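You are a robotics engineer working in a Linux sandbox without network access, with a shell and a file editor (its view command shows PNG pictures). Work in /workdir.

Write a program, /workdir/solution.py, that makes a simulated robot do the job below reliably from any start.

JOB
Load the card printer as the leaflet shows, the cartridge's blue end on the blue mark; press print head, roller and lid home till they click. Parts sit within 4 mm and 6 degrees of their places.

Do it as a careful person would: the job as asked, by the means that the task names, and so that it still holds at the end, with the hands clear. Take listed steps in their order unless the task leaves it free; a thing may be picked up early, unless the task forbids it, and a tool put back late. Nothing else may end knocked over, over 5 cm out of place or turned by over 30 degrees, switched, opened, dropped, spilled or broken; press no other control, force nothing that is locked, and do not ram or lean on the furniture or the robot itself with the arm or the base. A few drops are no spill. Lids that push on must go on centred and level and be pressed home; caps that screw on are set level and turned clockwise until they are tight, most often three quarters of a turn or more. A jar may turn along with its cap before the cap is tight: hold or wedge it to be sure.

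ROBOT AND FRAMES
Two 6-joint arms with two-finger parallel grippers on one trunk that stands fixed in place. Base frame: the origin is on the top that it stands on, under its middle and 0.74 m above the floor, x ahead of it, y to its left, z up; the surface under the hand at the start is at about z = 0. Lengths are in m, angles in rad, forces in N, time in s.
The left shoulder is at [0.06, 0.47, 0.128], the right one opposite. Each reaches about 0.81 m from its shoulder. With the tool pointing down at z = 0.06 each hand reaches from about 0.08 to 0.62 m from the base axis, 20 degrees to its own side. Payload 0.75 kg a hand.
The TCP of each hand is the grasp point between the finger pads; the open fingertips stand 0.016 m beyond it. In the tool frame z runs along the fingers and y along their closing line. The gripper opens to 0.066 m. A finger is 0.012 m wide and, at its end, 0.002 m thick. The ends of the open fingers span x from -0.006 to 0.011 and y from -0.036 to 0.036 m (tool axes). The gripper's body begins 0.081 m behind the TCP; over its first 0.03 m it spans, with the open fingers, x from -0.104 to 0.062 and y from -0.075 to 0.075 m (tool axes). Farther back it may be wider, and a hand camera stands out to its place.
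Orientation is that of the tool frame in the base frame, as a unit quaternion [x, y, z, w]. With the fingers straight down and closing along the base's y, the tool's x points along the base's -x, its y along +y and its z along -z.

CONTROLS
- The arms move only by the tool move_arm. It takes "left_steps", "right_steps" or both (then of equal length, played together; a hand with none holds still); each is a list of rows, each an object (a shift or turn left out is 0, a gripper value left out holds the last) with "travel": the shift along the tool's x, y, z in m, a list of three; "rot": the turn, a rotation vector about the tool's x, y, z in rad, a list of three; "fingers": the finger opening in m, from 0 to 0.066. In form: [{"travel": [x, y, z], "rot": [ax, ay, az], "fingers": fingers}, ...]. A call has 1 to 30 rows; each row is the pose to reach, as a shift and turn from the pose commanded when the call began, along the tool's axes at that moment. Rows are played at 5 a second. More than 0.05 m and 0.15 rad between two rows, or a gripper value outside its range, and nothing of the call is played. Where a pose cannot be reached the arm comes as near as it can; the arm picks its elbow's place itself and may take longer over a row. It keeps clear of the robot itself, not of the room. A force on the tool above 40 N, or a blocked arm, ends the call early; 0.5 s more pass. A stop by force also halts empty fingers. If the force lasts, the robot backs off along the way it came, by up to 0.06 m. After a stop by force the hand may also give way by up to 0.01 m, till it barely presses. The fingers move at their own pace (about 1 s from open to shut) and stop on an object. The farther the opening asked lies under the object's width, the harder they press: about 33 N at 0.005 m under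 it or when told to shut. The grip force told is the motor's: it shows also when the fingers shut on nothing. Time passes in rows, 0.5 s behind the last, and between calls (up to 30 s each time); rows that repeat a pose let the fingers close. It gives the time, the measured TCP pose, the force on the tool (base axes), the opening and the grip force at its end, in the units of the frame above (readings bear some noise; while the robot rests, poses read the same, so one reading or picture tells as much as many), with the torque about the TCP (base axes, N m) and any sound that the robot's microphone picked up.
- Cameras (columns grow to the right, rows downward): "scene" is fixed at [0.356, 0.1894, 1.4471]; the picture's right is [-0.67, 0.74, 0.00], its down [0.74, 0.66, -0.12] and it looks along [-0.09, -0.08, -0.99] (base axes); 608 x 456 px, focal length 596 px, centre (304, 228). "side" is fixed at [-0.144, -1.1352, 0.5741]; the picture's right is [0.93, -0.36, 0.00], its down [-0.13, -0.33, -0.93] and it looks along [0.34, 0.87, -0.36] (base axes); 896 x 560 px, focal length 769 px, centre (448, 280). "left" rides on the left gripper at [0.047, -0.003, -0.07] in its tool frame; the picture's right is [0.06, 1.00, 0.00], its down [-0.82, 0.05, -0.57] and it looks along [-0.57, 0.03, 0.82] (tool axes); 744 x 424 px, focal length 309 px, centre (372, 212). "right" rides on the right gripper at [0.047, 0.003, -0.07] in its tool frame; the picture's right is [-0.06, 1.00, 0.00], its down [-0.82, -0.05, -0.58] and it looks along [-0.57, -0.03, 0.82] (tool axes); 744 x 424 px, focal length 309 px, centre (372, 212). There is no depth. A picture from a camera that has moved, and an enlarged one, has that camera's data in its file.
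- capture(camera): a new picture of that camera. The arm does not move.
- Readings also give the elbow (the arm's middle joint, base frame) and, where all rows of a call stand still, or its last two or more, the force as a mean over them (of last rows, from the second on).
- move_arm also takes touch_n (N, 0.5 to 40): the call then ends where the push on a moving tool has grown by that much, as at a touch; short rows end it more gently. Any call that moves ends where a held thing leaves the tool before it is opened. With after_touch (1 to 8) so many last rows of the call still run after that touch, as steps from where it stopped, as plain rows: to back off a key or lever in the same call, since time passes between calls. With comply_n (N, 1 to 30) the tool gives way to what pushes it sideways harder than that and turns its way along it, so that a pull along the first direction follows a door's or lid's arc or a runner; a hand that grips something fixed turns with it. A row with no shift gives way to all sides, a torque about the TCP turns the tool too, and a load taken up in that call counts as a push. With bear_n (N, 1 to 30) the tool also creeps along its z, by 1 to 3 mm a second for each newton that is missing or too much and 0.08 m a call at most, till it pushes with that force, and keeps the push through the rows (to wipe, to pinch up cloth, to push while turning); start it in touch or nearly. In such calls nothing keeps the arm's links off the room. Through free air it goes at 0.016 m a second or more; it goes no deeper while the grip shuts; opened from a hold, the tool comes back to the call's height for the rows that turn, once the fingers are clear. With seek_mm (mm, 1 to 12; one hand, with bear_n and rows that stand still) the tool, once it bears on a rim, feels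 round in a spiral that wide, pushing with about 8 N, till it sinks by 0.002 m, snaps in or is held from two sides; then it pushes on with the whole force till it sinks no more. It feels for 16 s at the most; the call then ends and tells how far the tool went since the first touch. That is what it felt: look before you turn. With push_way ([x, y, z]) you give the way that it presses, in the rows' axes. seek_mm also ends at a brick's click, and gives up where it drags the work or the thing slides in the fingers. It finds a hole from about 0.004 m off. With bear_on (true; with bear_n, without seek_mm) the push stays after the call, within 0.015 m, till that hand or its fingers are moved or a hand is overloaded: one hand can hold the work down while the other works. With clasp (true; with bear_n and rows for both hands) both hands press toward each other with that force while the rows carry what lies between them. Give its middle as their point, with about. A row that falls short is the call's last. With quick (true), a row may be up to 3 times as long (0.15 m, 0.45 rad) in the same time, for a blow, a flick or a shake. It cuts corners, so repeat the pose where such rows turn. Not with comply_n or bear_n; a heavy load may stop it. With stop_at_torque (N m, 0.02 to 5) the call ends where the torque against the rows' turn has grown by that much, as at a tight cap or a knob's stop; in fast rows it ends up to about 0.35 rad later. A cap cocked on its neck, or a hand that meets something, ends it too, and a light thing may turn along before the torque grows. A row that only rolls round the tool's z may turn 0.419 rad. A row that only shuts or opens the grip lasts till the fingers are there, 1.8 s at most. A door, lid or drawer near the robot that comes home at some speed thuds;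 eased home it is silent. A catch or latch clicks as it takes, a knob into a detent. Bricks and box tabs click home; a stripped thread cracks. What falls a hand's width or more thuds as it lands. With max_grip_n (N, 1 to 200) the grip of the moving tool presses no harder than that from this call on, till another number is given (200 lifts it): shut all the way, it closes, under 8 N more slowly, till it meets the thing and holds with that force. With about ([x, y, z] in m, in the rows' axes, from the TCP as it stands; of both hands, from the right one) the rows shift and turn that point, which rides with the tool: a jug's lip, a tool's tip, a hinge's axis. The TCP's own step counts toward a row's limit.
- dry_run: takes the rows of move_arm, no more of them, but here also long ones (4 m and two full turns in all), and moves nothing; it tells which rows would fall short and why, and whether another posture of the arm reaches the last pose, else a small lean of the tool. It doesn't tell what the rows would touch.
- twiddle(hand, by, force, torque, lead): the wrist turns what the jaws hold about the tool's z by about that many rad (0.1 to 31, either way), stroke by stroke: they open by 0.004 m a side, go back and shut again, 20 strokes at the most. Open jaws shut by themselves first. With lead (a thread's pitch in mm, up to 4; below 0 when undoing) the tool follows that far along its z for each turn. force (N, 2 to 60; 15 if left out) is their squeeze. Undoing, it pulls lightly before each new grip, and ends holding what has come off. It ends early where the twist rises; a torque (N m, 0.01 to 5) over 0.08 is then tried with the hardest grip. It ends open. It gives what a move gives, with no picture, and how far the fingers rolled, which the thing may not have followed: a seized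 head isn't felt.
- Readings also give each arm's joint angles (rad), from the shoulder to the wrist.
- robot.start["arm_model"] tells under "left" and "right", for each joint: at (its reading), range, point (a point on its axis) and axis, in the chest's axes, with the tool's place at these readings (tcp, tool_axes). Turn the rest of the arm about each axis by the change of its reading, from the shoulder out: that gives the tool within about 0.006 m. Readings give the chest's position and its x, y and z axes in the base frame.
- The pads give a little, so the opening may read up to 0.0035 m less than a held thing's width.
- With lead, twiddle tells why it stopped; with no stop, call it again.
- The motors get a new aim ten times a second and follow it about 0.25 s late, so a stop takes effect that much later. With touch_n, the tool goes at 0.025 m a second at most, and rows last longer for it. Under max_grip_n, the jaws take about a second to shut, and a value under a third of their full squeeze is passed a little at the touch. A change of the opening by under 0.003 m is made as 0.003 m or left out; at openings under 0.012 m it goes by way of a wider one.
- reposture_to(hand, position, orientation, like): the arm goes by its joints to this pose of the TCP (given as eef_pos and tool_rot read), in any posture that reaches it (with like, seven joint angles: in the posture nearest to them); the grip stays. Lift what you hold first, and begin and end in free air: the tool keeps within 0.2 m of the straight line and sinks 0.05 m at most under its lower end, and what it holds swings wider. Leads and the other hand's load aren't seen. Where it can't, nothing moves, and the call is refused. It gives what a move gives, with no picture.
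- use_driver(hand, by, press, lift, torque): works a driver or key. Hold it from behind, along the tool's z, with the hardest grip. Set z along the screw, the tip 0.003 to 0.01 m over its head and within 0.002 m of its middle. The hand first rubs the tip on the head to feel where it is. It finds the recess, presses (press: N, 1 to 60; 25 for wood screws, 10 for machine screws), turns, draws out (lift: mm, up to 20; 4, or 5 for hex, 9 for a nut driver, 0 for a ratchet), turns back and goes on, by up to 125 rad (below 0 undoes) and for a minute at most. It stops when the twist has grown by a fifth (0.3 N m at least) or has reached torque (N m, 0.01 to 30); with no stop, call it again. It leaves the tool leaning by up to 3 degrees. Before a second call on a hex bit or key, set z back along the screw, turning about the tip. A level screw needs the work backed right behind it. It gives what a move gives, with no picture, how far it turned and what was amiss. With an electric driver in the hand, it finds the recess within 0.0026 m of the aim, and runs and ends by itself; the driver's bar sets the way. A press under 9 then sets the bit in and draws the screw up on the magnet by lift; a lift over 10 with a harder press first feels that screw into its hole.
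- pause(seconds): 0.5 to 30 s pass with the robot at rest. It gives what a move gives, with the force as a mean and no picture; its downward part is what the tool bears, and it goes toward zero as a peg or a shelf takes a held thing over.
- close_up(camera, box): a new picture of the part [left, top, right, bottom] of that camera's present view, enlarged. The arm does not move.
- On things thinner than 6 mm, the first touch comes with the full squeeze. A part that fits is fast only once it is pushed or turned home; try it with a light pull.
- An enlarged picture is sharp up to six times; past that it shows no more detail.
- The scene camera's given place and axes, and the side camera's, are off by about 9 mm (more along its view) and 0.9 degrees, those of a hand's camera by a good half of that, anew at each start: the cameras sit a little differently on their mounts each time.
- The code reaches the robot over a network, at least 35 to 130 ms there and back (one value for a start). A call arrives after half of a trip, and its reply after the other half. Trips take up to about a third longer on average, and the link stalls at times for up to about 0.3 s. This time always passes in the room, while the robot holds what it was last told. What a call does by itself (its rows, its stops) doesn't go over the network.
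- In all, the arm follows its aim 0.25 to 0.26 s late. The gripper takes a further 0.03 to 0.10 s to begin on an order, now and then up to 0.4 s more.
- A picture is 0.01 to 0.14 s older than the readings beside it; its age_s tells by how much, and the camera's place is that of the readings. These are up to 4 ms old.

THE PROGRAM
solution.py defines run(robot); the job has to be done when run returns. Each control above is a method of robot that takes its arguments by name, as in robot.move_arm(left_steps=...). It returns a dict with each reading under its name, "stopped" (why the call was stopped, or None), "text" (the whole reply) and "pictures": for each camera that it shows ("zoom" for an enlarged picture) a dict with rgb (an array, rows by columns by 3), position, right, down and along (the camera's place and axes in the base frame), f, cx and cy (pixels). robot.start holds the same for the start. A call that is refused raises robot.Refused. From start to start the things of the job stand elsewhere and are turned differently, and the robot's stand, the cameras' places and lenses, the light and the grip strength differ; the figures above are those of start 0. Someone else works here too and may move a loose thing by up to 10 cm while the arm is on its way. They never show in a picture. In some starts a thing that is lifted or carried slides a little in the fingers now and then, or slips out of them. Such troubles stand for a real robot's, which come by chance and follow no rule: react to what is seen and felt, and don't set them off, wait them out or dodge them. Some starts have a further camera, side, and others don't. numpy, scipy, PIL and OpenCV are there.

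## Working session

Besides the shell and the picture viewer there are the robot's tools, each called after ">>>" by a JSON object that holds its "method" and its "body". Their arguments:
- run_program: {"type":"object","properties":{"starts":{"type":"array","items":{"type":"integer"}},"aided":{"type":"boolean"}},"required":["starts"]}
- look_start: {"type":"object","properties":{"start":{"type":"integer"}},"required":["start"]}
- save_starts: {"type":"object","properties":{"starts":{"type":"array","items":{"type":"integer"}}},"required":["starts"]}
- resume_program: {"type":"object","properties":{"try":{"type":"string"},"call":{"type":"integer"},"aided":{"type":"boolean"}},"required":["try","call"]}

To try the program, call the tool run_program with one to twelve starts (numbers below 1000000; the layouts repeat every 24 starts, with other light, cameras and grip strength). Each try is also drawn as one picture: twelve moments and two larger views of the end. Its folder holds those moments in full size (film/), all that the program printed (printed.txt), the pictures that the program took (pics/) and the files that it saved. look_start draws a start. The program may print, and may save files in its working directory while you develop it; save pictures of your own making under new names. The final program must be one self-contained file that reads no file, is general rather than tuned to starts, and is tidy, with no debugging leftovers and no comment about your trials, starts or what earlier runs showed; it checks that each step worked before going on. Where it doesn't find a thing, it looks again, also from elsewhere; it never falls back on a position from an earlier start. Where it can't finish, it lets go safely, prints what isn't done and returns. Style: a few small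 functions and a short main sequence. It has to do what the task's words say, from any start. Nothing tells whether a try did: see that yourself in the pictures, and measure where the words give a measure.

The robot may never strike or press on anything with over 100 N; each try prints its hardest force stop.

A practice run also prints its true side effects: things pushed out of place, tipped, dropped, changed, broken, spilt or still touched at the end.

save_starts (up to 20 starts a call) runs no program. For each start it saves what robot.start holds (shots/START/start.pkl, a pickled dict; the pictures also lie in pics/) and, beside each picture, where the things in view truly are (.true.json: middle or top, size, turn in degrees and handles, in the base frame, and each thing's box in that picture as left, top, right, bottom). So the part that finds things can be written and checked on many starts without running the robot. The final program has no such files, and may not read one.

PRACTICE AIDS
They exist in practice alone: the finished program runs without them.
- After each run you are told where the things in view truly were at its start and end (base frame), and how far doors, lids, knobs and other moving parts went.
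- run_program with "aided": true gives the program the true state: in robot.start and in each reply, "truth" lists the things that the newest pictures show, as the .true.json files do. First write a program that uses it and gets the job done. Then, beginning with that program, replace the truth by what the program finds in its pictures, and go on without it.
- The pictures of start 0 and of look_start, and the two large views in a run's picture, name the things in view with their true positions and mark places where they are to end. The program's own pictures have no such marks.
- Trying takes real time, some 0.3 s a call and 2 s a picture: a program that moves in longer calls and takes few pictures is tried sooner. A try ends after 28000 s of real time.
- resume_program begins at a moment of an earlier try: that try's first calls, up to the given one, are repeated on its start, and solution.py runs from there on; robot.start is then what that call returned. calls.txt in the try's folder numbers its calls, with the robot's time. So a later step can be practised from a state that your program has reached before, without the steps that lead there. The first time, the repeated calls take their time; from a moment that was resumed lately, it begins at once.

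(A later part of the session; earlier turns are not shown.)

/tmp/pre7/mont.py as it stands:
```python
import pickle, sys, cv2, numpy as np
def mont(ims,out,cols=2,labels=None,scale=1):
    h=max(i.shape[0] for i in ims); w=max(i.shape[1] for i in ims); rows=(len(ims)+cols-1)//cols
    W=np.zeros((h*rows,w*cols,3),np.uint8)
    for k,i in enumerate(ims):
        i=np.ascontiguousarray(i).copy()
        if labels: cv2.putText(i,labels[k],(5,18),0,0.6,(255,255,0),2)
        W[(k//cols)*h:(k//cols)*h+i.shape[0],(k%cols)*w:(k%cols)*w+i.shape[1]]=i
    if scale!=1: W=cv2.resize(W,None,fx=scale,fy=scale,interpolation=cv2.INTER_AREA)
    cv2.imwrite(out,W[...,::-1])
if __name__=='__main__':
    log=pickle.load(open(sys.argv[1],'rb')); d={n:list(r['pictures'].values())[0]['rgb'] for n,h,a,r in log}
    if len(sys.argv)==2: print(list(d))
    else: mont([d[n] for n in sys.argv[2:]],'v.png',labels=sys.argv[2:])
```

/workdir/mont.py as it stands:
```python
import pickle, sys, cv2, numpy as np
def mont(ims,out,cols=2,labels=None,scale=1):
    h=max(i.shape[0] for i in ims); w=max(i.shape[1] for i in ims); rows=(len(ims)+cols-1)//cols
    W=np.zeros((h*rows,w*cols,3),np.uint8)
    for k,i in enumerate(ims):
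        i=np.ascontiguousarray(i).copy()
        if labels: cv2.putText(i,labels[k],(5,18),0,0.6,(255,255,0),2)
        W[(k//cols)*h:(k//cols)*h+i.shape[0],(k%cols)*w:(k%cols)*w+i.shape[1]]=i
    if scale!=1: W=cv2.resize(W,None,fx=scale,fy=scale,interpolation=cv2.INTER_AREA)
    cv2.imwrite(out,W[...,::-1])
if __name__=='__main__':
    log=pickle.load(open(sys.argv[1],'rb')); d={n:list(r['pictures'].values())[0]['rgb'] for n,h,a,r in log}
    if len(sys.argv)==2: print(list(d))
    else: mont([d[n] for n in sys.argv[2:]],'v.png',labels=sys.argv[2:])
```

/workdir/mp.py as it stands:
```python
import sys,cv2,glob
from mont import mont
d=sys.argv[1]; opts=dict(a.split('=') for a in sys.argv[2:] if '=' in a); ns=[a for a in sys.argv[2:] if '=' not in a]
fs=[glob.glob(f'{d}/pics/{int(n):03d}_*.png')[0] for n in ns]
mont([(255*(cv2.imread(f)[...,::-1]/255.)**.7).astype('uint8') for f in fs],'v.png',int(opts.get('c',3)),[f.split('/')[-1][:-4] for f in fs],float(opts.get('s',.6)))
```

```bash
cd /workdir && cat wrap.py stub.py; ls *.py | tr '\n' ' '; ls shots | tr '\n' ' '
```

```text
"""Dev wrapper: runs core.run with logging. Writes trace.txt and overlays oNNN.jpg in the run folder."""
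from dev import *
import core, traceback, re
from t3 import err
from d3 import loadfirst
T0=time.time()
class Rec:
    def __init__(s,r): s.r=r; s.start=r.start; s.Refused=r.Refused; s.n=0; s.all={}; s.truth={}; s.wasfree={}; s.cen={}; s.t=0; s.take(r.start)
    def take(s,a):
        s.fresh=truth([t for t in a.get('truth',[]) or [] if t['name'] in NAME])
        for n,T in s.fresh.items():
            c=np.array(next(t["centre"] for t in a["truth"] if NAME.get(t["name"])==n)); d=norm(c-s.cen.get(n,c)); s.cen[n]=c
            if d>.004 and C and n in C.belief.parent and C.belief.parent[n] not in SIDE and s.wasfree.get(n): log('  MOVED',n,f'{d*1e3:.0f} mm')
            s.wasfree[n]=not(C and C.belief.parent.get(n) in SIDE)
        s.truth.update(s.fresh); s.raw={NAME.get(t['name']):t for t in a.get('truth',[]) or []}
        s.all.update(s.raw)
    def __getattr__(s,n):
        def f(**k):
            if time.time()-T0>CFG.get('cap',1500) and n=='move_arm': raise TimeoutError('cap')
            a=getattr(s.r,n)(**k); s.n+=1; s.take(a); s.t=a.get('time',s.t)
            if n=='move_arm':
                extra=[l for l in a['text'].split('\n') if not re.match(r'(left_|right_|time:|chest|\w+ joints allow|stops so far|stopped in)',l) and l.strip()]
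                if extra or a['stopped']: log('  TEXT',(a['stopped'] or '')[:95],extra)
            return a
        return f
F=None; R=None; C=None; K=[0]; SC=[]
def log(*a): print(f'[{R.n}]',*a,file=F,flush=True)
def fm(x,d=1): return '('+' '.join(f'{v:.{d}f}' for v in x)+')'
def wrapf(o,n,after=None,before=None):
    f=getattr(o,n)
    def g(*a,**k):
        if before: before(*a,**k)
        try: r=f(*a,**k)
        except Trouble as e:
            if not getattr(e,'said',0): log('TROUBLE in',n,':',e); e.said=1
            raise
        if after: after(r,*a,**k)
        return r
    setattr(o,n,g)
def a_pic(v,c,*a,**k):
    global C; C=c
    if not hasattr(c,'first'): c.first=v
def b_look(c,*a,**k):
    if hasattr(c,'first'): del c.first
    SC.clear()
def a_search(r,shape,*a,**k): a_search.last=r[0]
def a_sight(r,c,n,v): SC.append(f'{n[:3]}{"" if r else "!"}{a_search.last*100:.0f}/{getattr(c.belief,"surprise",0):.0f}')
def a_match(r,w,*a): SC.append(f'?{w.name[:3]}{r[0]*100:.0f}'+(f'd{len(a[2])}' if w.dropped else ''))
def a_look(seen,c,cam,*w,**k):
    v=c.first; im=cv2.resize((255*(v.rgb/255.)**.7*(.75+.25*v.free[...,None])).astype(np.uint8),None,fx=1,fy=1)
    for n in c.known(*c.lost): draw(n,v,c.belief.relate(n,v.camera)[0],im,1,(255,0,255) if n in seen else (255,255,0),c.hiders(n,v))
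    K[0]+=1; cv2.imwrite(f'o{K[0]:03d}.jpg',im[...,::-1],[1,88]); o=''
    ld=cam in SIDE and c.load_of(cam)
    if ld:
        S=SEATS[ld]; e=min((gap(c.belief.pose(S.holder)@S.pose@turn(2,a),c.belief.pose(ld)) for a in (0,np.pi)),key=lambda e:norm(e[3:]))*U
        h=c.belief.parent[ld]; o=' inhand '+fm(untwist(inv(PAD)@c.belief.local[ld]@MV[0].grasp.tool@PAD)*U)+(' off '+fm(e) if norm(e[:2])<20 else '')
        if ld in R.raw and S.holder in R.truth and norm(e[:2])<20:
            t=R.raw[ld]; H=R.truth[S.holder]; H=shift(*H[:3,3]) if S.holder=='printer' else H
            o+=' true '+fm((np.array(t['centre'])-apply(H@S.pose,np.array([0,0,t['size'][2]/2])))*1e3,0)+f' {t["yaw"]:.0f} {t["tilt"]}'
    if ld and ld in R.raw:
        t=R.raw[ld]; T=c.belief.pose(ld); o+=' ERR '+fm((np.array(t['centre'])-apply(T,np.array([0,0,t['size'][2]/2])))*1e3,0)+f' tilt {t["tilt"]}/{np.arccos(min(1,T[2,2]))/DEG:.0f}'
    for n in w:
        if n in seen and n in R.raw and n in SEATS and len(w)==1:
            t=R.raw[n]; T=c.belief.pose(n); o+=' err '+fm((np.array(t['centre'])-apply(T,np.array([0,0,t['size'][2]/2])))*1e3,0)+f' tilt {t["tilt"]}/{np.arccos(np.clip(T[2,2],-1,1))/DEG:.0f}'
    log(f' look{K[0]}',cam,' '.join(SC),o)
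MV=[None]
def a_plan(m,c,n,f):
    if m is None: return log('NO PLAN',n)
    MV[0]=m; log('PLAN',n,m.grasp.hand,f'{m.grasp.thickness*1e3:.0f}','SKEW'*(not np.allclose(m.pick,m.grasp.tool)),f'lean {lean(c.belief.pose(n)@m.pick)/DEG:.0f}>{lean(m.goal@m.grasp.tool)/DEG:.0f}',fm(c.belief.pose(n)[:2,3],2),'>','seat' if m.last else fm(m.goal[:2,3],2)+f' tilt {np.arccos(np.clip(m.goal[2,2],-1,1))/DEG:.0f}',f't={R.t}')
def a_settle(r,a,T,*x,**k): log('  settle',fm(gap(T,a.belief.pose(a.hand))*U),f'{R.n-a.n0} calls')
def b_settle(a,*x,**k): a.n0=R.n
def a_grip(r,a,o,**k): log(f'  grip {o*1e3:.0f} -> {a.width*1e3:.1f} {a.reply[a.hand+"_grip_force"]}N')
def a_follow(r,a,P,push=0.,free=True,**k):
    if not free: log(f'  touch push {push} lag',fm(gap(a.belief.tool(a.hand,a.goal),a.belief.pose(a.hand))*U),'F',fm(a.reply.get(a.hand+'_mean force',a.reply[a.hand+'_wrist_force']),0))
wrapf(Cell,'picture',a_pic); wrapf(Cell,'look',a_look,b_look); wrapf(core,'search',a_search); wrapf(Cell,'sight',a_sight); wrapf(Witness,'best_pose',a_match)
wrapf(core,'plan',a_plan); wrapf(Arm,'settle',a_settle,b_settle); wrapf(Arm,'grip',a_grip); wrapf(Arm,'follow',a_follow)
for n in ('reach_for','pick_up','find','recover','fallen','draw_near','pull_clear'):
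    wrapf(core,n,None,(lambda n:lambda *a,**k:log(n.upper()))(n) if n in('pick_up','recover','fallen','draw_near','pull_clear') else None)
for n in ('insert','set_down','line_up','sinks_to','press','let_go','check','arrive'):
    wrapf(Carry,n,(lambda n:lambda r,c,*a,**k:log(' ',n,'->',r,'off',fm(c.off()*U)))(n) if n in('sinks_to','press','line_up') else None,(lambda n:lambda *a,**k:log(n.upper()))(n) if n in('insert','set_down','let_go') else None)
def a_fing(r,c,h,v): SC.append(f'FING{a_search.last*100:.0f}'+('' if h not in c.unsighted else '!'))
wrapf(Cell,'sight_fingers',a_fing)
def a_seated(r,c,n):
    if r: log('SEATED',n,f't={R.t}')
wrapf(core,'seated',a_seated)
HELD=[]
def b_load(c,n,arm,v):
    if CFG.get('held'): HELD.append(dict(name=n,k=K[0]+1,cam=v.camera,rgb=v.rgb,up=v.up,f=v.f,centre=v.centre,table=v.table,free=v.free,M=c.belief.relate(n,v.camera)[0],local=c.belief.local[n],true=R.raw.get(n),pose=c.belief.pose(n),tool=MV[0].grasp.tool))
def a_load(r,c,n,arm,v): SC.append(f'H:{n[:3]}'+('' if n in SMALL else f'{a_search.last*100:.0f}/{getattr(c.belief,"surprise",0):.0f}'))
wrapf(Cell,'sight_load',a_load,b_load)
# ---- discovery data
SEEN=[]
def packview(v): return dict(cam=v.camera,png=cv2.imencode('.png',v.rgb)[1],f=v.f,centre=v.centre,up=v.up,table=v.table,free=cv2.imencode('.png',v.free)[1])
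def a_match2(r,w,spot,*a):
    c,n,v=C,w.name,w.view
    if not w.dropped: return
    SEEN.append(dict(name=n,call=R.n,k=K[0]+1,view=packview(v),C=c.belief.pose(v.camera),spot=spot,poses={m:c.belief.pose(m) for m in c.known()},lost=set(c.lost),score=r[0],T=r[1],true=R.all.get(n),fresh=n in R.raw,printer=R.all.get('printer')))
wrapf(Witness,'best_pose',a_match2)
# ---- injected drops
import random
INJ=dict(left=None,done=collections.Counter()); CFG=json.load(open('/workdir/inject.json')) if os.path.exists('/workdir/inject.json') else {}
def b_carry(c,*a,**k):
    last=c.holder is not None; p=CFG.get(c.name,CFG.get('p',0))*(1 if last else CFG.get('table',.3))
    INJ['on']=INJ['done'][c.name]<CFG.get('max',1) and random.random()<p
    INJ['at']=random.uniform(*CFG.get('range',(.15,1)))
wrapf(Carry,'arrive',None,b_carry)
ofollow=Arm.follow; otravel=core.travel
def travel2(cell,arm,T):
    n=cell.load_of(arm.hand)
    if not(n and INJ.get('on')): return otravel(cell,arm,T)
    INJ['on']=False; INJ['done'][n]+=1; got=[]
    Arm.follow=lambda a,P,**k: got.extend(P)
    try: otravel(cell,arm,T)
    finally: Arm.follow=ofollow
    P=[arm.goal]
    for q in got: P+=strides(arm.side,P[-1],q,.03)
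    k=max(1,int(INJ['at']*(len(P)-1))); arm.follow(P[1:k+1])
    log('INJECT',n,f'{k}/{len(P)}',fm(cell.belief.pose(n)[:3,3]-np.r_[cell.belief.pose('printer')[:2,3],0],3))
    with contextlib.suppress(Trouble): arm.follow((P[k+1:k+3]+[P[min(k+2,len(P)-1)]]*3)[:3],fingers=min(OPEN,arm.width+.012))
    arm.play([arm.aim]*3); arm.grip(0.)
    raise Trouble('injected: the held thing left the tool',SLIP)
core.travel=travel2
def a_fallen(r,c,n):
    R.capture(camera='scene'); t=R.raw.get(n); log('  fell',n,'thought',fm(c.belief.pose(n)[:3,3],3),'true',t and (t['centre'],t['yaw'],t['tilt']),'printer',fm(c.belief.pose('printer')[:2,3],3))
wrapf(core,'fallen',a_fallen)
# ---- seat check
CF=[]; TEST=[]
def b_wit(c,*a): b_look(c)
def a_wit(w,c,hand,n): a_look(set(),c,hand); CF.append(dict(name=n,k=K[0],view=packview(w.view),C=w.pose,poses={m:c.belief.pose(m) for m in c.known()},lost=set(c.lost),true=R.all.get(n),holder=R.all.get(SEATS[n].holder)))
wrapf(Cell,'witness',a_wit,b_wit)
def a_test(r,W,T,d):
    if not W[0].dropped: TEST.append(f'{r[0]:.2f}'+fm(gap(T,r[1])*U,0))
wrapf(core,'testimony',a_test)
def a_conf(r,c,a,n):
    t,h=R.all[n],R.all[SEATS[n].holder]; H=truth([h])[SEATS[n].holder]; H=shift(*H[:2,3]) if SEATS[n].holder=='printer' else H
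    log('CONFIRM',n,'LOST' if n in c.lost else 'ok' if c.belief.parent[n] else 'OFF',*TEST,'true',fm((np.array(t['centre'])-apply(H@SEATS[n].pose,np.array([0,0,t['size'][2]/2])))*1e3,0),t['yaw'],t['tilt']); TEST.clear()
wrapf(core,'confirm',a_conf)
ogoes=Carry.goes_in
def goes2(c,seat):
    if seat.clicks or INJ['done']['mis'+c.name]>=CFG.get('mismax',1) or random.random()>=CFG.get('mis',{}).get(c.name,0): return ogoes(c,seat)
    INJ['done']['mis'+c.name]+=1; a=random.uniform(0,6.3); r=random.uniform(5,12)*MM; c.aside=shift(r*np.cos(a),r*np.sin(a)); log('INJECT aside',fm(c.aside[:2,3]*1e3))
    c.line_up(seat.depth+4*MM); c.arm.line(c.tool(seat.depth-2*MM),3*MM,free=False); return True
Carry.goes_in=goes2
oload=core.load
def load2(cell,name):
    try: oload(cell,name)
    except Hopeless as e:
        log('HOPELESS',e); print('HOPELESS',e)
        if not CFG.get('go on'): raise
        for arm in cell.busy(): core.recover(cell,arm)
core.load=load2
def dump(cell,name):
    fw=cell.overview,cell.clutter; cell.overview=cell.clutter=None
    if not os.path.exists('first.pkl'): pickle.dump(dict(view=packview(fw[0]),pose=cell.belief.pose('scene camera'),clutter=fw[1].astype(np.float16)),open('first.pkl','wb'))
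    dr=cell.dropped; cell.dropped={n:[] for n in dr}
    r=cell.robot; cell.robot=None; first=cell.__dict__.pop('first',None)
    for a in cell.arms.values(): a.robot=None; a.reply={k:v for k,v in getattr(a,'reply',{}).items() if k!='pictures'}
    sc=r.start['pictures']['scene']
    pickle.dump((cell,name,{**sc,'rgb':np.zeros(sc['rgb'].shape,bool)[...,:1]},R.all),open(f'state_{R.n}.pkl','wb'))
    cell.robot=r; cell.dropped=dr; cell.overview,cell.clutter=fw
    for a in cell.arms.values(): a.robot=r
    log('STATE')
wrapf(core,'reach_for',None,lambda cell,name,f:dump(cell,name))
wrapf(core,'recover',None,lambda cell,arm:dump(cell,arm.grasp.part))
def restore(path,robot=None):
    cell,name,sc,truths=pickle.load(open(path,'rb')); cell.robot=robot
    for a in cell.arms.values(): a.robot=robot
    if robot: robot.start={**robot.start,'pictures':{'scene':sc}}; robot.all={**truths,**robot.all}
    loadfirst(cell,os.path.dirname(path))
    return cell,name
def resumed():
    global C
    cell,name=restore('/workdir/runs/%s/state_%d.pkl'%tuple(CFG['resume']),R); C=cell; R.n=CFG['resume'][1]
    MV[0]=next((Move(a.grasp,a.grasp.tool,EYE,False) for a in cell.busy()),0)
    if CFG.get('probe'): return __import__(CFG['probe']).probe(cell,R,log)
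    for n in list(SEATS)[list(SEATS).index(name):][:CFG.get('parts',1)]: core.load(cell,n)
    core.withdraw(cell)
def run(robot):
    random.seed(int(robot.start['left_eef_pos'][0]*1e4)+CFG.get('seed',0))
    global F,R,T0
    T0=time.time()
    F=open('trace.txt','w'); R=Rec(robot); t=time.time()
    try: resumed() if CFG.get('resume') else core.run(R)
    except Exception: log(traceback.format_exc()); print(traceback.format_exc()[-600:])
    R.capture(camera='scene')
    pickle.dump(SEEN,open('seen.pkl','wb')); pickle.dump(CF,open('confirm.pkl','wb'))
    if CFG.get('held'): pickle.dump(HELD,open('held.pkl','wb'))
    log(f'END real {time.time()-t:.0f}s')
    for n,t in R.all.items(): log('  truth',n,t['centre'],t['yaw'],t['tilt'])
import sys; sys.path.insert(0,'/workdir')
from wrap import run
ba0.py build.py cal.py cal2.py cal_o.py cal_p.py cand_a.py cand_b.py cand_c.py cf1.py cf2.py cf3.py col.py core.py d1.py d2.py d3.py d4.py d5.py d6.py dev.py e1.py ed.py f1.py fallback_pre7.py g1.py h1.py h10.py h2.py h3.py h4.py h5.py h6.py h7.py h8.py h9.py hs1.py hs2.py hs3.py hs4.py hs5.py id1.py id2.py id3.py id4.py id5.py id6.py k0.py k1.py k2.py kc1.py kc2.py kc3.py kc4.py kin.py lf.py lib0.py lst.py m1.py mk1.py mont.py mp.py ov.py p1.py p2.py p3.py p4.py p5.py p6.py p7.py plot.py probe_dry.py probe_post.py res.py rp1.py rp2.py rp3.py solution.py stub.py t1.py t10.py t11.py t12.py t13.py t14.py t15.py t16.py t17.py t18.py t19.py t2.py t3.py t4.py t5.py t6.py t7.py t8.py t8c.py t9.py vis.py w1.py w2.py w3.py wo.py wrap.py 0 1 10 11 12 13 14 15 16 17 18 19 2 20 21 22 23 24 25 26 27 28 29 3 30 31 32 33 34 35 4 45 48 49 5 51 6 69 7 8 9 93 
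```

```bash
cd /workdir && cp stub.py solution.py && cat inject.json && grep -h "MOVED" runs/0[234]*/trace.txt | awk '{print $3,$4}' | sort | awk '{if($2>20) {n[$1]++; s[$1]=s[$1]" "$2}} END{for(k in n) print k,n[k],s[k]}'; ls -d runs/0[234]*/trace.txt | wc -l; cat t3.py | head -40
```

```text
{"cap":5000,"held":1}
weight 5  22 52 53 62 87
hopper 9  25 26 32 37 54 67 74 84 93
lid 8  57 58 58 67 74 81 93 99
cartridge 5  27 54 57 58 99
roller 9  138 196 53 55 60 63 65 70 95
pack 3  23 56 61
head 16  25 27 28 31 39 43 50 53 54 57 60 62 76 78 81 87
104
from dev import *
import core
class Fake:
    def __init__(s,st): s.start=st; s.pic=None
    def capture(s,camera): return {'pictures':s.pic or s.start['pictures']}
def alltruth(s):
    import glob; seen={}
    for f in glob.glob(f'shots/{s}/pics/*.true.json'):
        for t in json.load(open(f))['things']: seen[t['name']]=t
    return truth(seen.values())
def err(n,T,TR):
    c=shift(*SHAPES[n].bounds().mean(0)); e=min((gap(TR[n]@c,T@turn(2,a)@c) for a in ((0,) if n in('cartridge','printer','leaflet') else (0,np.pi))),key=lambda e:norm(e[3:])); return e*U
os_=core.search; last=[]
def srch(*a,**k):
    r=os_(*a,**k); last.append(round(float(r[0]),2)); return r
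core.search=srch
if __name__=='__main__':
  for s in map(int,sys.argv[1:]):
    st=pickle.load(open(f'shots/{s}/start.pkl','rb')); TR=alltruth(s); c=Cell(Fake(st)); t=time.time(); v=c.picture('scene'); out=''
    im=None
    for n in KEY_COLOUR:
        last.clear(); ok=c.discover(n,v)
        e=err(n,c.belief.pose(n),TR) if ok and n in TR and n!='leaflet' else np.zeros(6)
        out+=f' {n[:4]}:{"" if ok else "MISS"}{last[-1] if ok else ""}/{sorted(last[:-1] if ok else last)[::-1][:2]} {norm(e[:3]):.0f}mm {norm(e[3:]):.0f}d'.replace('0.','.').replace(', ',',')
        if ok: im=draw(n,v,c.belief.relate(n,v.camera)[0],im,2,others=c.hiders(n,v))
    print(s,f'{time.time()-t:.0f}s',out); cv2.imwrite(f'/tmp/sc{s}.png',im[...,::-1])
```

>>> {"method": "run_program", "body": {"starts": [949280,622539], "aided": true}}

```text
start 949280: the program ran to its end; ended at 984 s after 425 calls; force stops 0; side effects: none; picture: runs/049_start949280/film.png
truly, at the start (base frame, m): ribbon cartridge middle [0.384, 0.211, 0.031], turned -18.0 degrees; card hopper middle [0.169, -0.117, 0.028], turned 91.0 degrees; blank card pack middle [0.195, 0.195, 0.015], turned -59.0 degrees; card weight middle [0.4, 0.332, 0.017], turned 16.0 degrees; print head middle [0.486, -0.078, 0.012], turned -20.0 degrees; cleaning roller middle [0.153, 0.047, 0.01], turned 15.0 degrees; printer lid middle [0.398, -0.387, 0.028], turned 169.0 degrees; card printer middle [0.355, -0.065, 0.053], turned -90.0 degrees; card printer leaflet middle [0.625, -0.045, 0.133], turned -90.0 degrees
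truly, at the end (base frame, m): ribbon cartridge middle [0.355, 0.02, 0.091], turned -90.0 degrees; card hopper middle [0.355, -0.176, 0.088], turned 90.0 degrees; blank card pack middle [0.355, -0.175, 0.079], turned -89.0 degrees; card weight middle [0.354, -0.176, 0.111], turned -90.0 degrees; print head middle [0.355, 0.02, 0.075], turned 90.0 degrees; cleaning roller middle [0.355, -0.068, 0.082], turned -90.0 degrees; printer lid middle [0.355, 0.0, 0.126], turned 90.0 degrees

start 622539: the program crashed; ended at 912 s after 404 calls; force stops 0; side effects: none; picture: runs/049_start622539/film.png
truly, at the start (base frame, m): ribbon cartridge middle [0.561, 0.34, 0.031], turned 77.0 degrees; card hopper middle [0.116, -0.07, 0.028], turned 145.0 degrees; blank card pack middle [0.386, 0.304, 0.015], turned -64.0 degrees; card weight middle [0.487, 0.113, 0.017], turned 101.0 degrees; print head middle [0.168, 0.316, 0.012], turned -140.0 degrees; cleaning roller middle [0.599, 0.456, 0.01], turned 99.0 degrees; printer lid middle [0.444, -0.347, 0.028], turned 96.0 degrees; card printer middle [0.355, 0.035, 0.053], turned -90.0 degrees; card printer leaflet middle [0.634, 0.04, 0.133], turned -90.0 degrees
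truly, at the end (base frame, m): ribbon cartridge middle [0.355, 0.12, 0.091], turned -90.0 degrees; card hopper middle [0.355, -0.075, 0.088], turned 90.0 degrees; blank card pack middle [0.356, -0.076, 0.079], turned -90.0 degrees; card weight middle [0.355, -0.075, 0.111], turned 90.0 degrees; print head middle [0.355, 0.12, 0.075], turned -90.0 degrees; printer lid middle [0.355, 0.1, 0.126], turned -90.0 degrees
truly, parts that move: second socket switch turns from -7 (shut) to 7 (open) degrees: 7 at the start, 7 to 7 on the way, 7 at the end; socket switch turns from -7 (shut) to 7 (open) degrees: -7 at the start, -7 to -7 on the way, -7 at the end
Traceback (most recent call last):
  File "/workdir/wrap.py", line 189, in run
    for n,t in R.all.items(): log('  truth',n,t['centre'],t['yaw'],t['tilt'])
                                                          ~^^^^^^^
KeyError: 'yaw'
```

```bash
cd /workdir && sed -i "s/for n,t in R.all.items(): log('  truth',n,t\['centre'\],t\['yaw'\],t\['tilt'\])/for n,t in R.all.items(): n and log('  truth',n,t['centre'],t['yaw'],t['tilt'])/" wrap.py && cp cand_c.py solution.py; head -40 runs/049_start949280/trace.txt | cut -c1-200; grep -E "PLAN|TROUBLE|MOVED|SEATED" runs/049_start622539/trace.txt | cut -c1-160; ls runs/048_start622539/pics | grep png | tr '\n' ' '
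```

```text
[19]  look1 scene ?pri49 ?pri49 ?pri24 ?pri31 pri49/0 ?lea49 ?lea49 ?lea81 ?lea81 lea81/1 ?hea67 ?rol72 ?car72 ?car72 ?lid65 ?lid19 ?hop64 ?hop32 ?hop38 ?pac79 ?pac44 ?pac38 ?wei76 pac79/2 wei76/7 car
[21]  look2 left pri52/2 rol71/1 car74/0 hop67/1 pac87/1 wei82/3 lea78/0 
[23]  look3 left pri61/2 rol68/0 car72/0 lid69/2 hop42/1 lea74/1 
[26]  look4 right pri57/5 hea65/4 rol71/10 lid73/13 hop66/3 pac62/1 lea71/0 
[28]  look5 right pri61/2 hea71/5 rol68/0 car72/0 hop65/1 pac66/1 wei82/3 lea73/0 
[30]  look6 scene pri49/0 hea63/1 rol54/3 car74/0 lid64/1 hop62/0 pac83/0 wei81/0 lea78/1 
[31] STATE
[31] PLAN head right 14 SKEW lean 16>10 (0.47 -0.07) > (0.13 -0.26) tilt 90 t=53.1
[31]   grip 66 -> 66.1 0.0N
[34]  look7 right pri50/18 hea61/22  err (4 -1 2) tilt 90/90
[34] PICK_UP
[35]   grip 32 -> 31.9 0.0N
[37]  look8 right hea63/2 
[38]   settle (1.1 0.0 -0.1 0.3 -0.2 -0.1) 1 calls
[40]   grip 0 -> 14.3 28.4N
[41] SET_DOWN
[42]  look9 right H:hea pri45/3  inhand (-0.5 0.0 0.1 -0.0 -0.4 -0.0) ERR (3 -1 3) tilt 103/102
[45]  look10 right H:hea hop44/4  inhand (-0.5 0.0 0.1 -0.0 -0.4 -0.0) ERR (-1 -1 1) tilt 90/90
[47]  look11 right H:hea  inhand (-0.5 0.0 0.1 -0.0 -0.4 -0.0) ERR (-1 -1 1) tilt 90/90
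[48]   touch push 0.0 lag (0.2 -0.6 0.5 0.2 0.1 0.1) F (1 2 2)
[49]   touch push 0.0 lag (0.1 -0.3 -0.3 0.2 0.1 0.0) F (1 2 2)
[50]   touch push 0.0 lag (0.4 -0.8 0.8 0.1 0.1 0.1) F (-0 0 8)
[51]   touch push 0.0 lag (0.2 -0.3 3.7 0.3 0.0 0.1) F (0 -1 19)
[51] LET_GO
[52]   touch push 0.0 lag (0.5 0.7 1.3 0.4 -0.2 0.1) F (0 0 -4)
[53]   grip 32 -> 32.2 0.1N
[55]  look12 right hop45/2 ?hea71 hea70/5  err (0 -1 0) tilt 90/90
[55] STATE
[55] PLAN head right 28  lean 40>50 (0.13 -0.26) > (0.11 0.12) tilt 0 t=110.5
[56]   grip 66 -> 66.1 0.1N
[58]  look13 right hea65/1 hop48/8  err (-1 -0 1) tilt 90/90
[58] PICK_UP
[59]   grip 46 -> 45.9 0.2N
[61]  look14 right hea62/1 
[62]   settle (-0.9 -0.2 0.5 -0.2 0.1 0.2) 1 calls
[64]   grip 0 -> 27.2 28.5N
[65] SET_DOWN
[66]  look15 right H:hea hop48/1  inhand (0.2 0.0 0.8 0.0 -0.0 0.0) ERR (-0 1 1) tilt 90/90
[69]  look16 right H:hea pac80/9  inhand (0.2 0.0 0.8 0.0 -0.0 0.0) ERR (2 -2 2) tilt 2/1
[71]  look17 right H:hea pac74/1  inhand (0.2 0.0 0.8 0.0 -0.0 0.0) ERR (2 -2 1) tilt 2/1
[31] PLAN head left 28  lean 50>40 (0.18 0.32) > (0.15 0.20) tilt 0 t=54.6
[53] PLAN head left 12  lean 0>0 (0.15 0.20) > seat t=104.9
[88] SEATED head t=172.8
[88] PLAN roller left 28  lean 50>40 (0.60 0.43) > (0.33 0.48) tilt 0 t=172.8
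[114] PLAN roller left 28  lean 10>10 (0.33 0.48) > seat t=222.7
[145] SEATED roller t=282.6
[145] PLAN cartridge left 34  lean 0>0 (0.56 0.33) > seat t=282.6
[179] SEATED cartridge t=355.7
[179] PLAN lid right 12  lean 20>20 (0.44 -0.35) > (0.13 0.12) tilt 0 t=355.7
[203] PLAN lid left 12  lean 0>0 (0.13 0.12) > seat t=412.4
[210]   MOVED lid 63 mm
[215] PLAN lid left 12  lean 10>10 (0.07 0.14) > seat t=446.5
[249] SEATED lid t=532.5
[249] PLAN hopper right 3  lean 0>0 (0.11 -0.07) > seat t=532.5
[280] SEATED hopper t=601.5
[280] PLAN pack left 54  lean 0>0 (0.38 0.30) > (0.17 0.02) tilt 0 t=601.5
[303] PLAN pack right 54  lean 0>0 (0.17 0.02) > seat t=664.1
[340] SEATED pack t=755.5
[340] PLAN weight left 36  lean 0>0 (0.48 0.11) > (0.17 0.02) tilt 0 t=755.5
[365] PLAN weight right 12  lean 10>10 (0.17 0.02) > seat t=823.7
[401] SEATED weight t=901.9
000_left.png 000_right.png 000_scene.png 000_side.png 001_scene.png 002_left.png 003_right.png 007_scene.png 008_zoom.png 010_zoom.png 011_zoom.png 012_zoom.png 013_zoom.png 014_zoom.png 015_zoom.png 017_zoom.png 018_zoom.png 019_zoom.png 020_zoom.png 021_zoom.png 022_zoom.png 025_left.png 027_left.png 031_right.png 034_right.png 037_scene.png 038_scene.png 041_left.png 044_left.png 050_left.png 054_left.png 056_left.png 065_left.png 070_left.png 073_left.png 076_left.png 083_left.png 086_left.png 088_left.png 091_left.png 094_left.png 102_left.png 104_left.png 107_left.png 109_left.png 118_left.png 122_left.png 125_left.png 134_left.png 139_left.png 141_left.png 151_left.png 155_left.png 158_left.png 161_left.png 168_left.png 173_left.png 176_left.png 179_left.png 189_scene.png 190_zoom.png 191_zoom.png 192_zoom.png 198_left.png 201_left.png 203_left.png 207_left.png 213_left.png 215_left.png 217_left.png 220_left.png 222_left.png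 229_left.png 234_left.png 237_left.png 242_left.png 245_left.png 247_left.png 256_left.png 260_left.png 264_left.png 267_left.png 272_left.png 275_left.png 277_left.png 282_left.png 284_left.png 291_left.png 295_left.png 299_left.png 302_left.png 308_left.png 311_left.png 313_left.png 319_left.png 321_left.png 325_left.png 329_right.png 333_right.png 336_right.png 341_right.png 344_right.png 346_right.png 355_right.png 361_left.png 364_left.png 367_left.png 373_left.png 376_left.png 378_left.png 381_left.png 383_left.png 391_left.png 396_right.png 398_right.png 401_right.png 406_right.png 408_right.png 410_right.png 416_right.png 418_right.png 422_right.png 427_left.png 431_left.png 433_left.png 438_left.png 442_left.png 444_left.png 451_left.png 458_right.png 461_right.png 463_right.png 469_right.png 473_right.png 475_right.png 482_right.png 484_right.png 486_right.png 490_right.png 493_right.png 498_left.png 501_left.png 506_left.png 508_left.png 510_left.png 518_left.png 524_right.png 526_right.png 529_right.png 534_right.png 536_right.png 538_right.png 541_right.png 543_right.png 545_right.png 549_right.png 555_left.png 
```

View /workdir/runs/048_start622539/film.png

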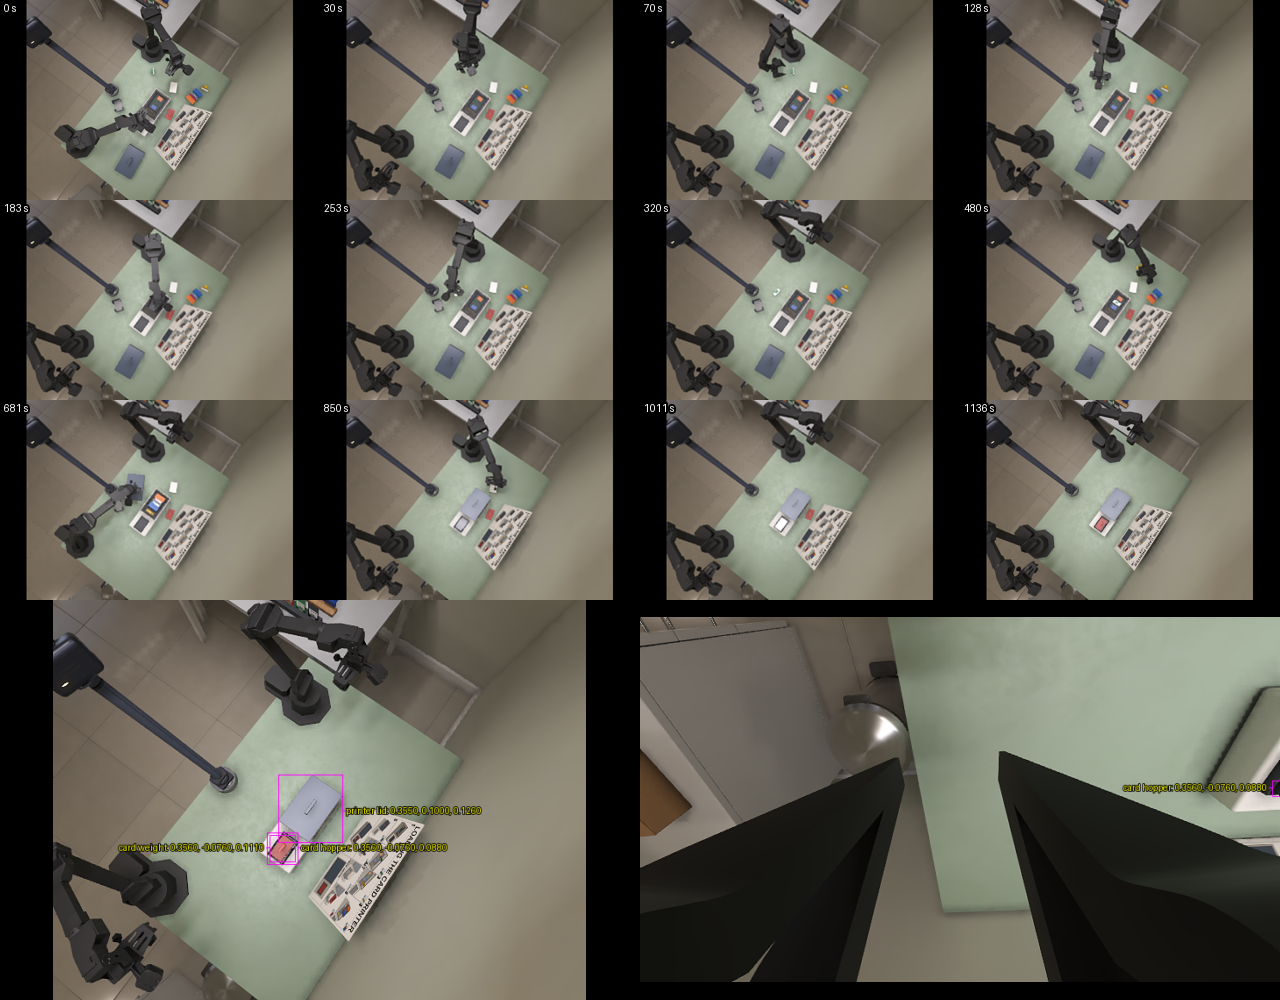

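```bash
cd /workdir && python3 mp.py runs/048_start949280 31 34 42 46 52 53 c=2 s=1 && cp v.png v1.png && python3 mp.py runs/048_start622539 44 50 54 56 65 70 73 76 83 86 88 91 94 102 104 107 109 118 122 125 c=4 s=.6 && cp v.png v2.png && python3 mp.py runs/048_start622539 134 139 141 151 155 158 161 168 173 176 179 190 198 201 203 207 213 215 217 220 222 229 234 237 c=4 s=.6; sed -n 55,200p runs/048_start622539/calls.txt | tr '\n' ';'
```

```text
55 118.8 s move_arm;56 122.6 s move_arm;57 122.7 s capture;58 127.7 s move_arm;59 127.8 s capture;60 129.7 s move_arm;61 131.1 s move_arm;62 131.2 s capture;63 133.4 s move_arm;64 135.6 s move_arm;65 137.2 s move_arm;66 138.3 s move_arm;67 140.1 s move_arm;68 140.2 s capture;69 147.8 s move_arm;70 147.9 s capture;71 150.0 s move_arm;72 150.1 s capture;73 152.5 s move_arm;74 154.5 s move_arm;75 154.5 s capture;76 156.8 s move_arm;77 156.9 s capture;78 159.1 s move_arm;79 161.1 s move_arm;80 163.1 s move_arm;81 165.1 s move_arm;82 167.1 s move_arm;83 169.1 s move_arm;84 169.1 s capture;85 171.2 s move_arm;86 171.3 s capture;87 174.1 s move_arm;88 174.2 s capture;89 177.1 s move_arm;90 177.1 s capture;91 178.6 s move_arm;92 179.8 s move_arm;93 180.9 s move_arm;94 182.1 s move_arm;95 183.3 s move_arm;96 184.3 s move_arm;97 185.5 s move_arm;98 185.6 s capture;99 187.9 s move_arm;100 190.1 s move_arm;101 192.2 s move_arm;102 192.3 s capture;103 194.4 s move_arm;104 194.4 s capture;105 195.9 s move_arm;106 197.1 s move_arm;107 198.2 s move_arm;108 199.4 s move_arm;109 200.6 s move_arm;110 201.8 s move_arm;111 203.0 s move_arm;112 204.6 s move_arm;113 204.7 s capture;114 207.0 s move_arm;115 209.0 s move_arm;116 211.0 s move_arm;117 211.1 s capture;118 213.1 s move_arm;119 213.3 s capture;120 214.8 s move_arm;121 215.9 s move_arm;122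 217.1 s move_arm;123 218.3 s move_arm;124 219.5 s move_arm;125 220.7 s move_arm;126 221.9 s move_arm;127 223.4 s move_arm;128 223.5 s capture;129 226.0 s move_arm;130 227.8 s move_arm;131 228.1 s capture;132 237.2 s move_arm;133 238.0 s move_arm;134 238.1 s capture;135 239.9 s move_arm;136 239.9 s capture;137 241.7 s move_arm;138 242.9 s move_arm;139 244.1 s move_arm;140 245.1 s move_arm;141 246.5 s move_arm;142 248.2 s move_arm;143 248.3 s capture;144 253.5 s move_arm;145 261.4 s move_arm;146 264.8 s move_arm;147 264.8 s capture;148 271.9 s move_arm;149 271.9 s capture;150 273.9 s move_arm;151 275.3 s move_arm;152 275.4 s capture;153 277.6 s move_arm;154 279.2 s move_arm;155 280.4 s move_arm;156 282.4 s move_arm;157 284.6 s move_arm;158 286.4 s move_arm;159 288.2 s move_arm;160 293.9 s move_arm;161 294.0 s capture;162 295.2 s close_up;163 308.3 s close_up;164 320.1 s close_up;165 336.6 s move_arm;166 343.9 s move_arm;167 344.7 s move_arm;168 344.7 s capture;169 379.9 s move_arm;170 380.0 s capture;171 387.3 s move_arm;172 387.3 s capture;173 406.9 s move_arm;174 408.3 s move_arm;175 408.4 s capture;176 410.6 s move_arm;177 412.8 s move_arm;178 414.4 s move_arm;179 415.6 s move_arm;180 417.3 s move_arm;181 417.4 s capture;182 426.1 s move_arm;183 426.2 s capture;184 428.2 s move_arm;185 428.3 s capture;186 430.7 s move_arm;187 430.8 s capture;188 432.9 s move_arm;189 433.0 s capture;190 434.4 s move_arm;191 435.6 s move_arm;192 436.8 s move_arm;193 438.0 s move_arm;194 439.4 s move_arm;195 441.2 s move_arm;196 441.2 s capture;197 447.4 s move_arm;198 454.0 s move_arm;199 455.6 s move_arm;200 455.7 s capture;
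```

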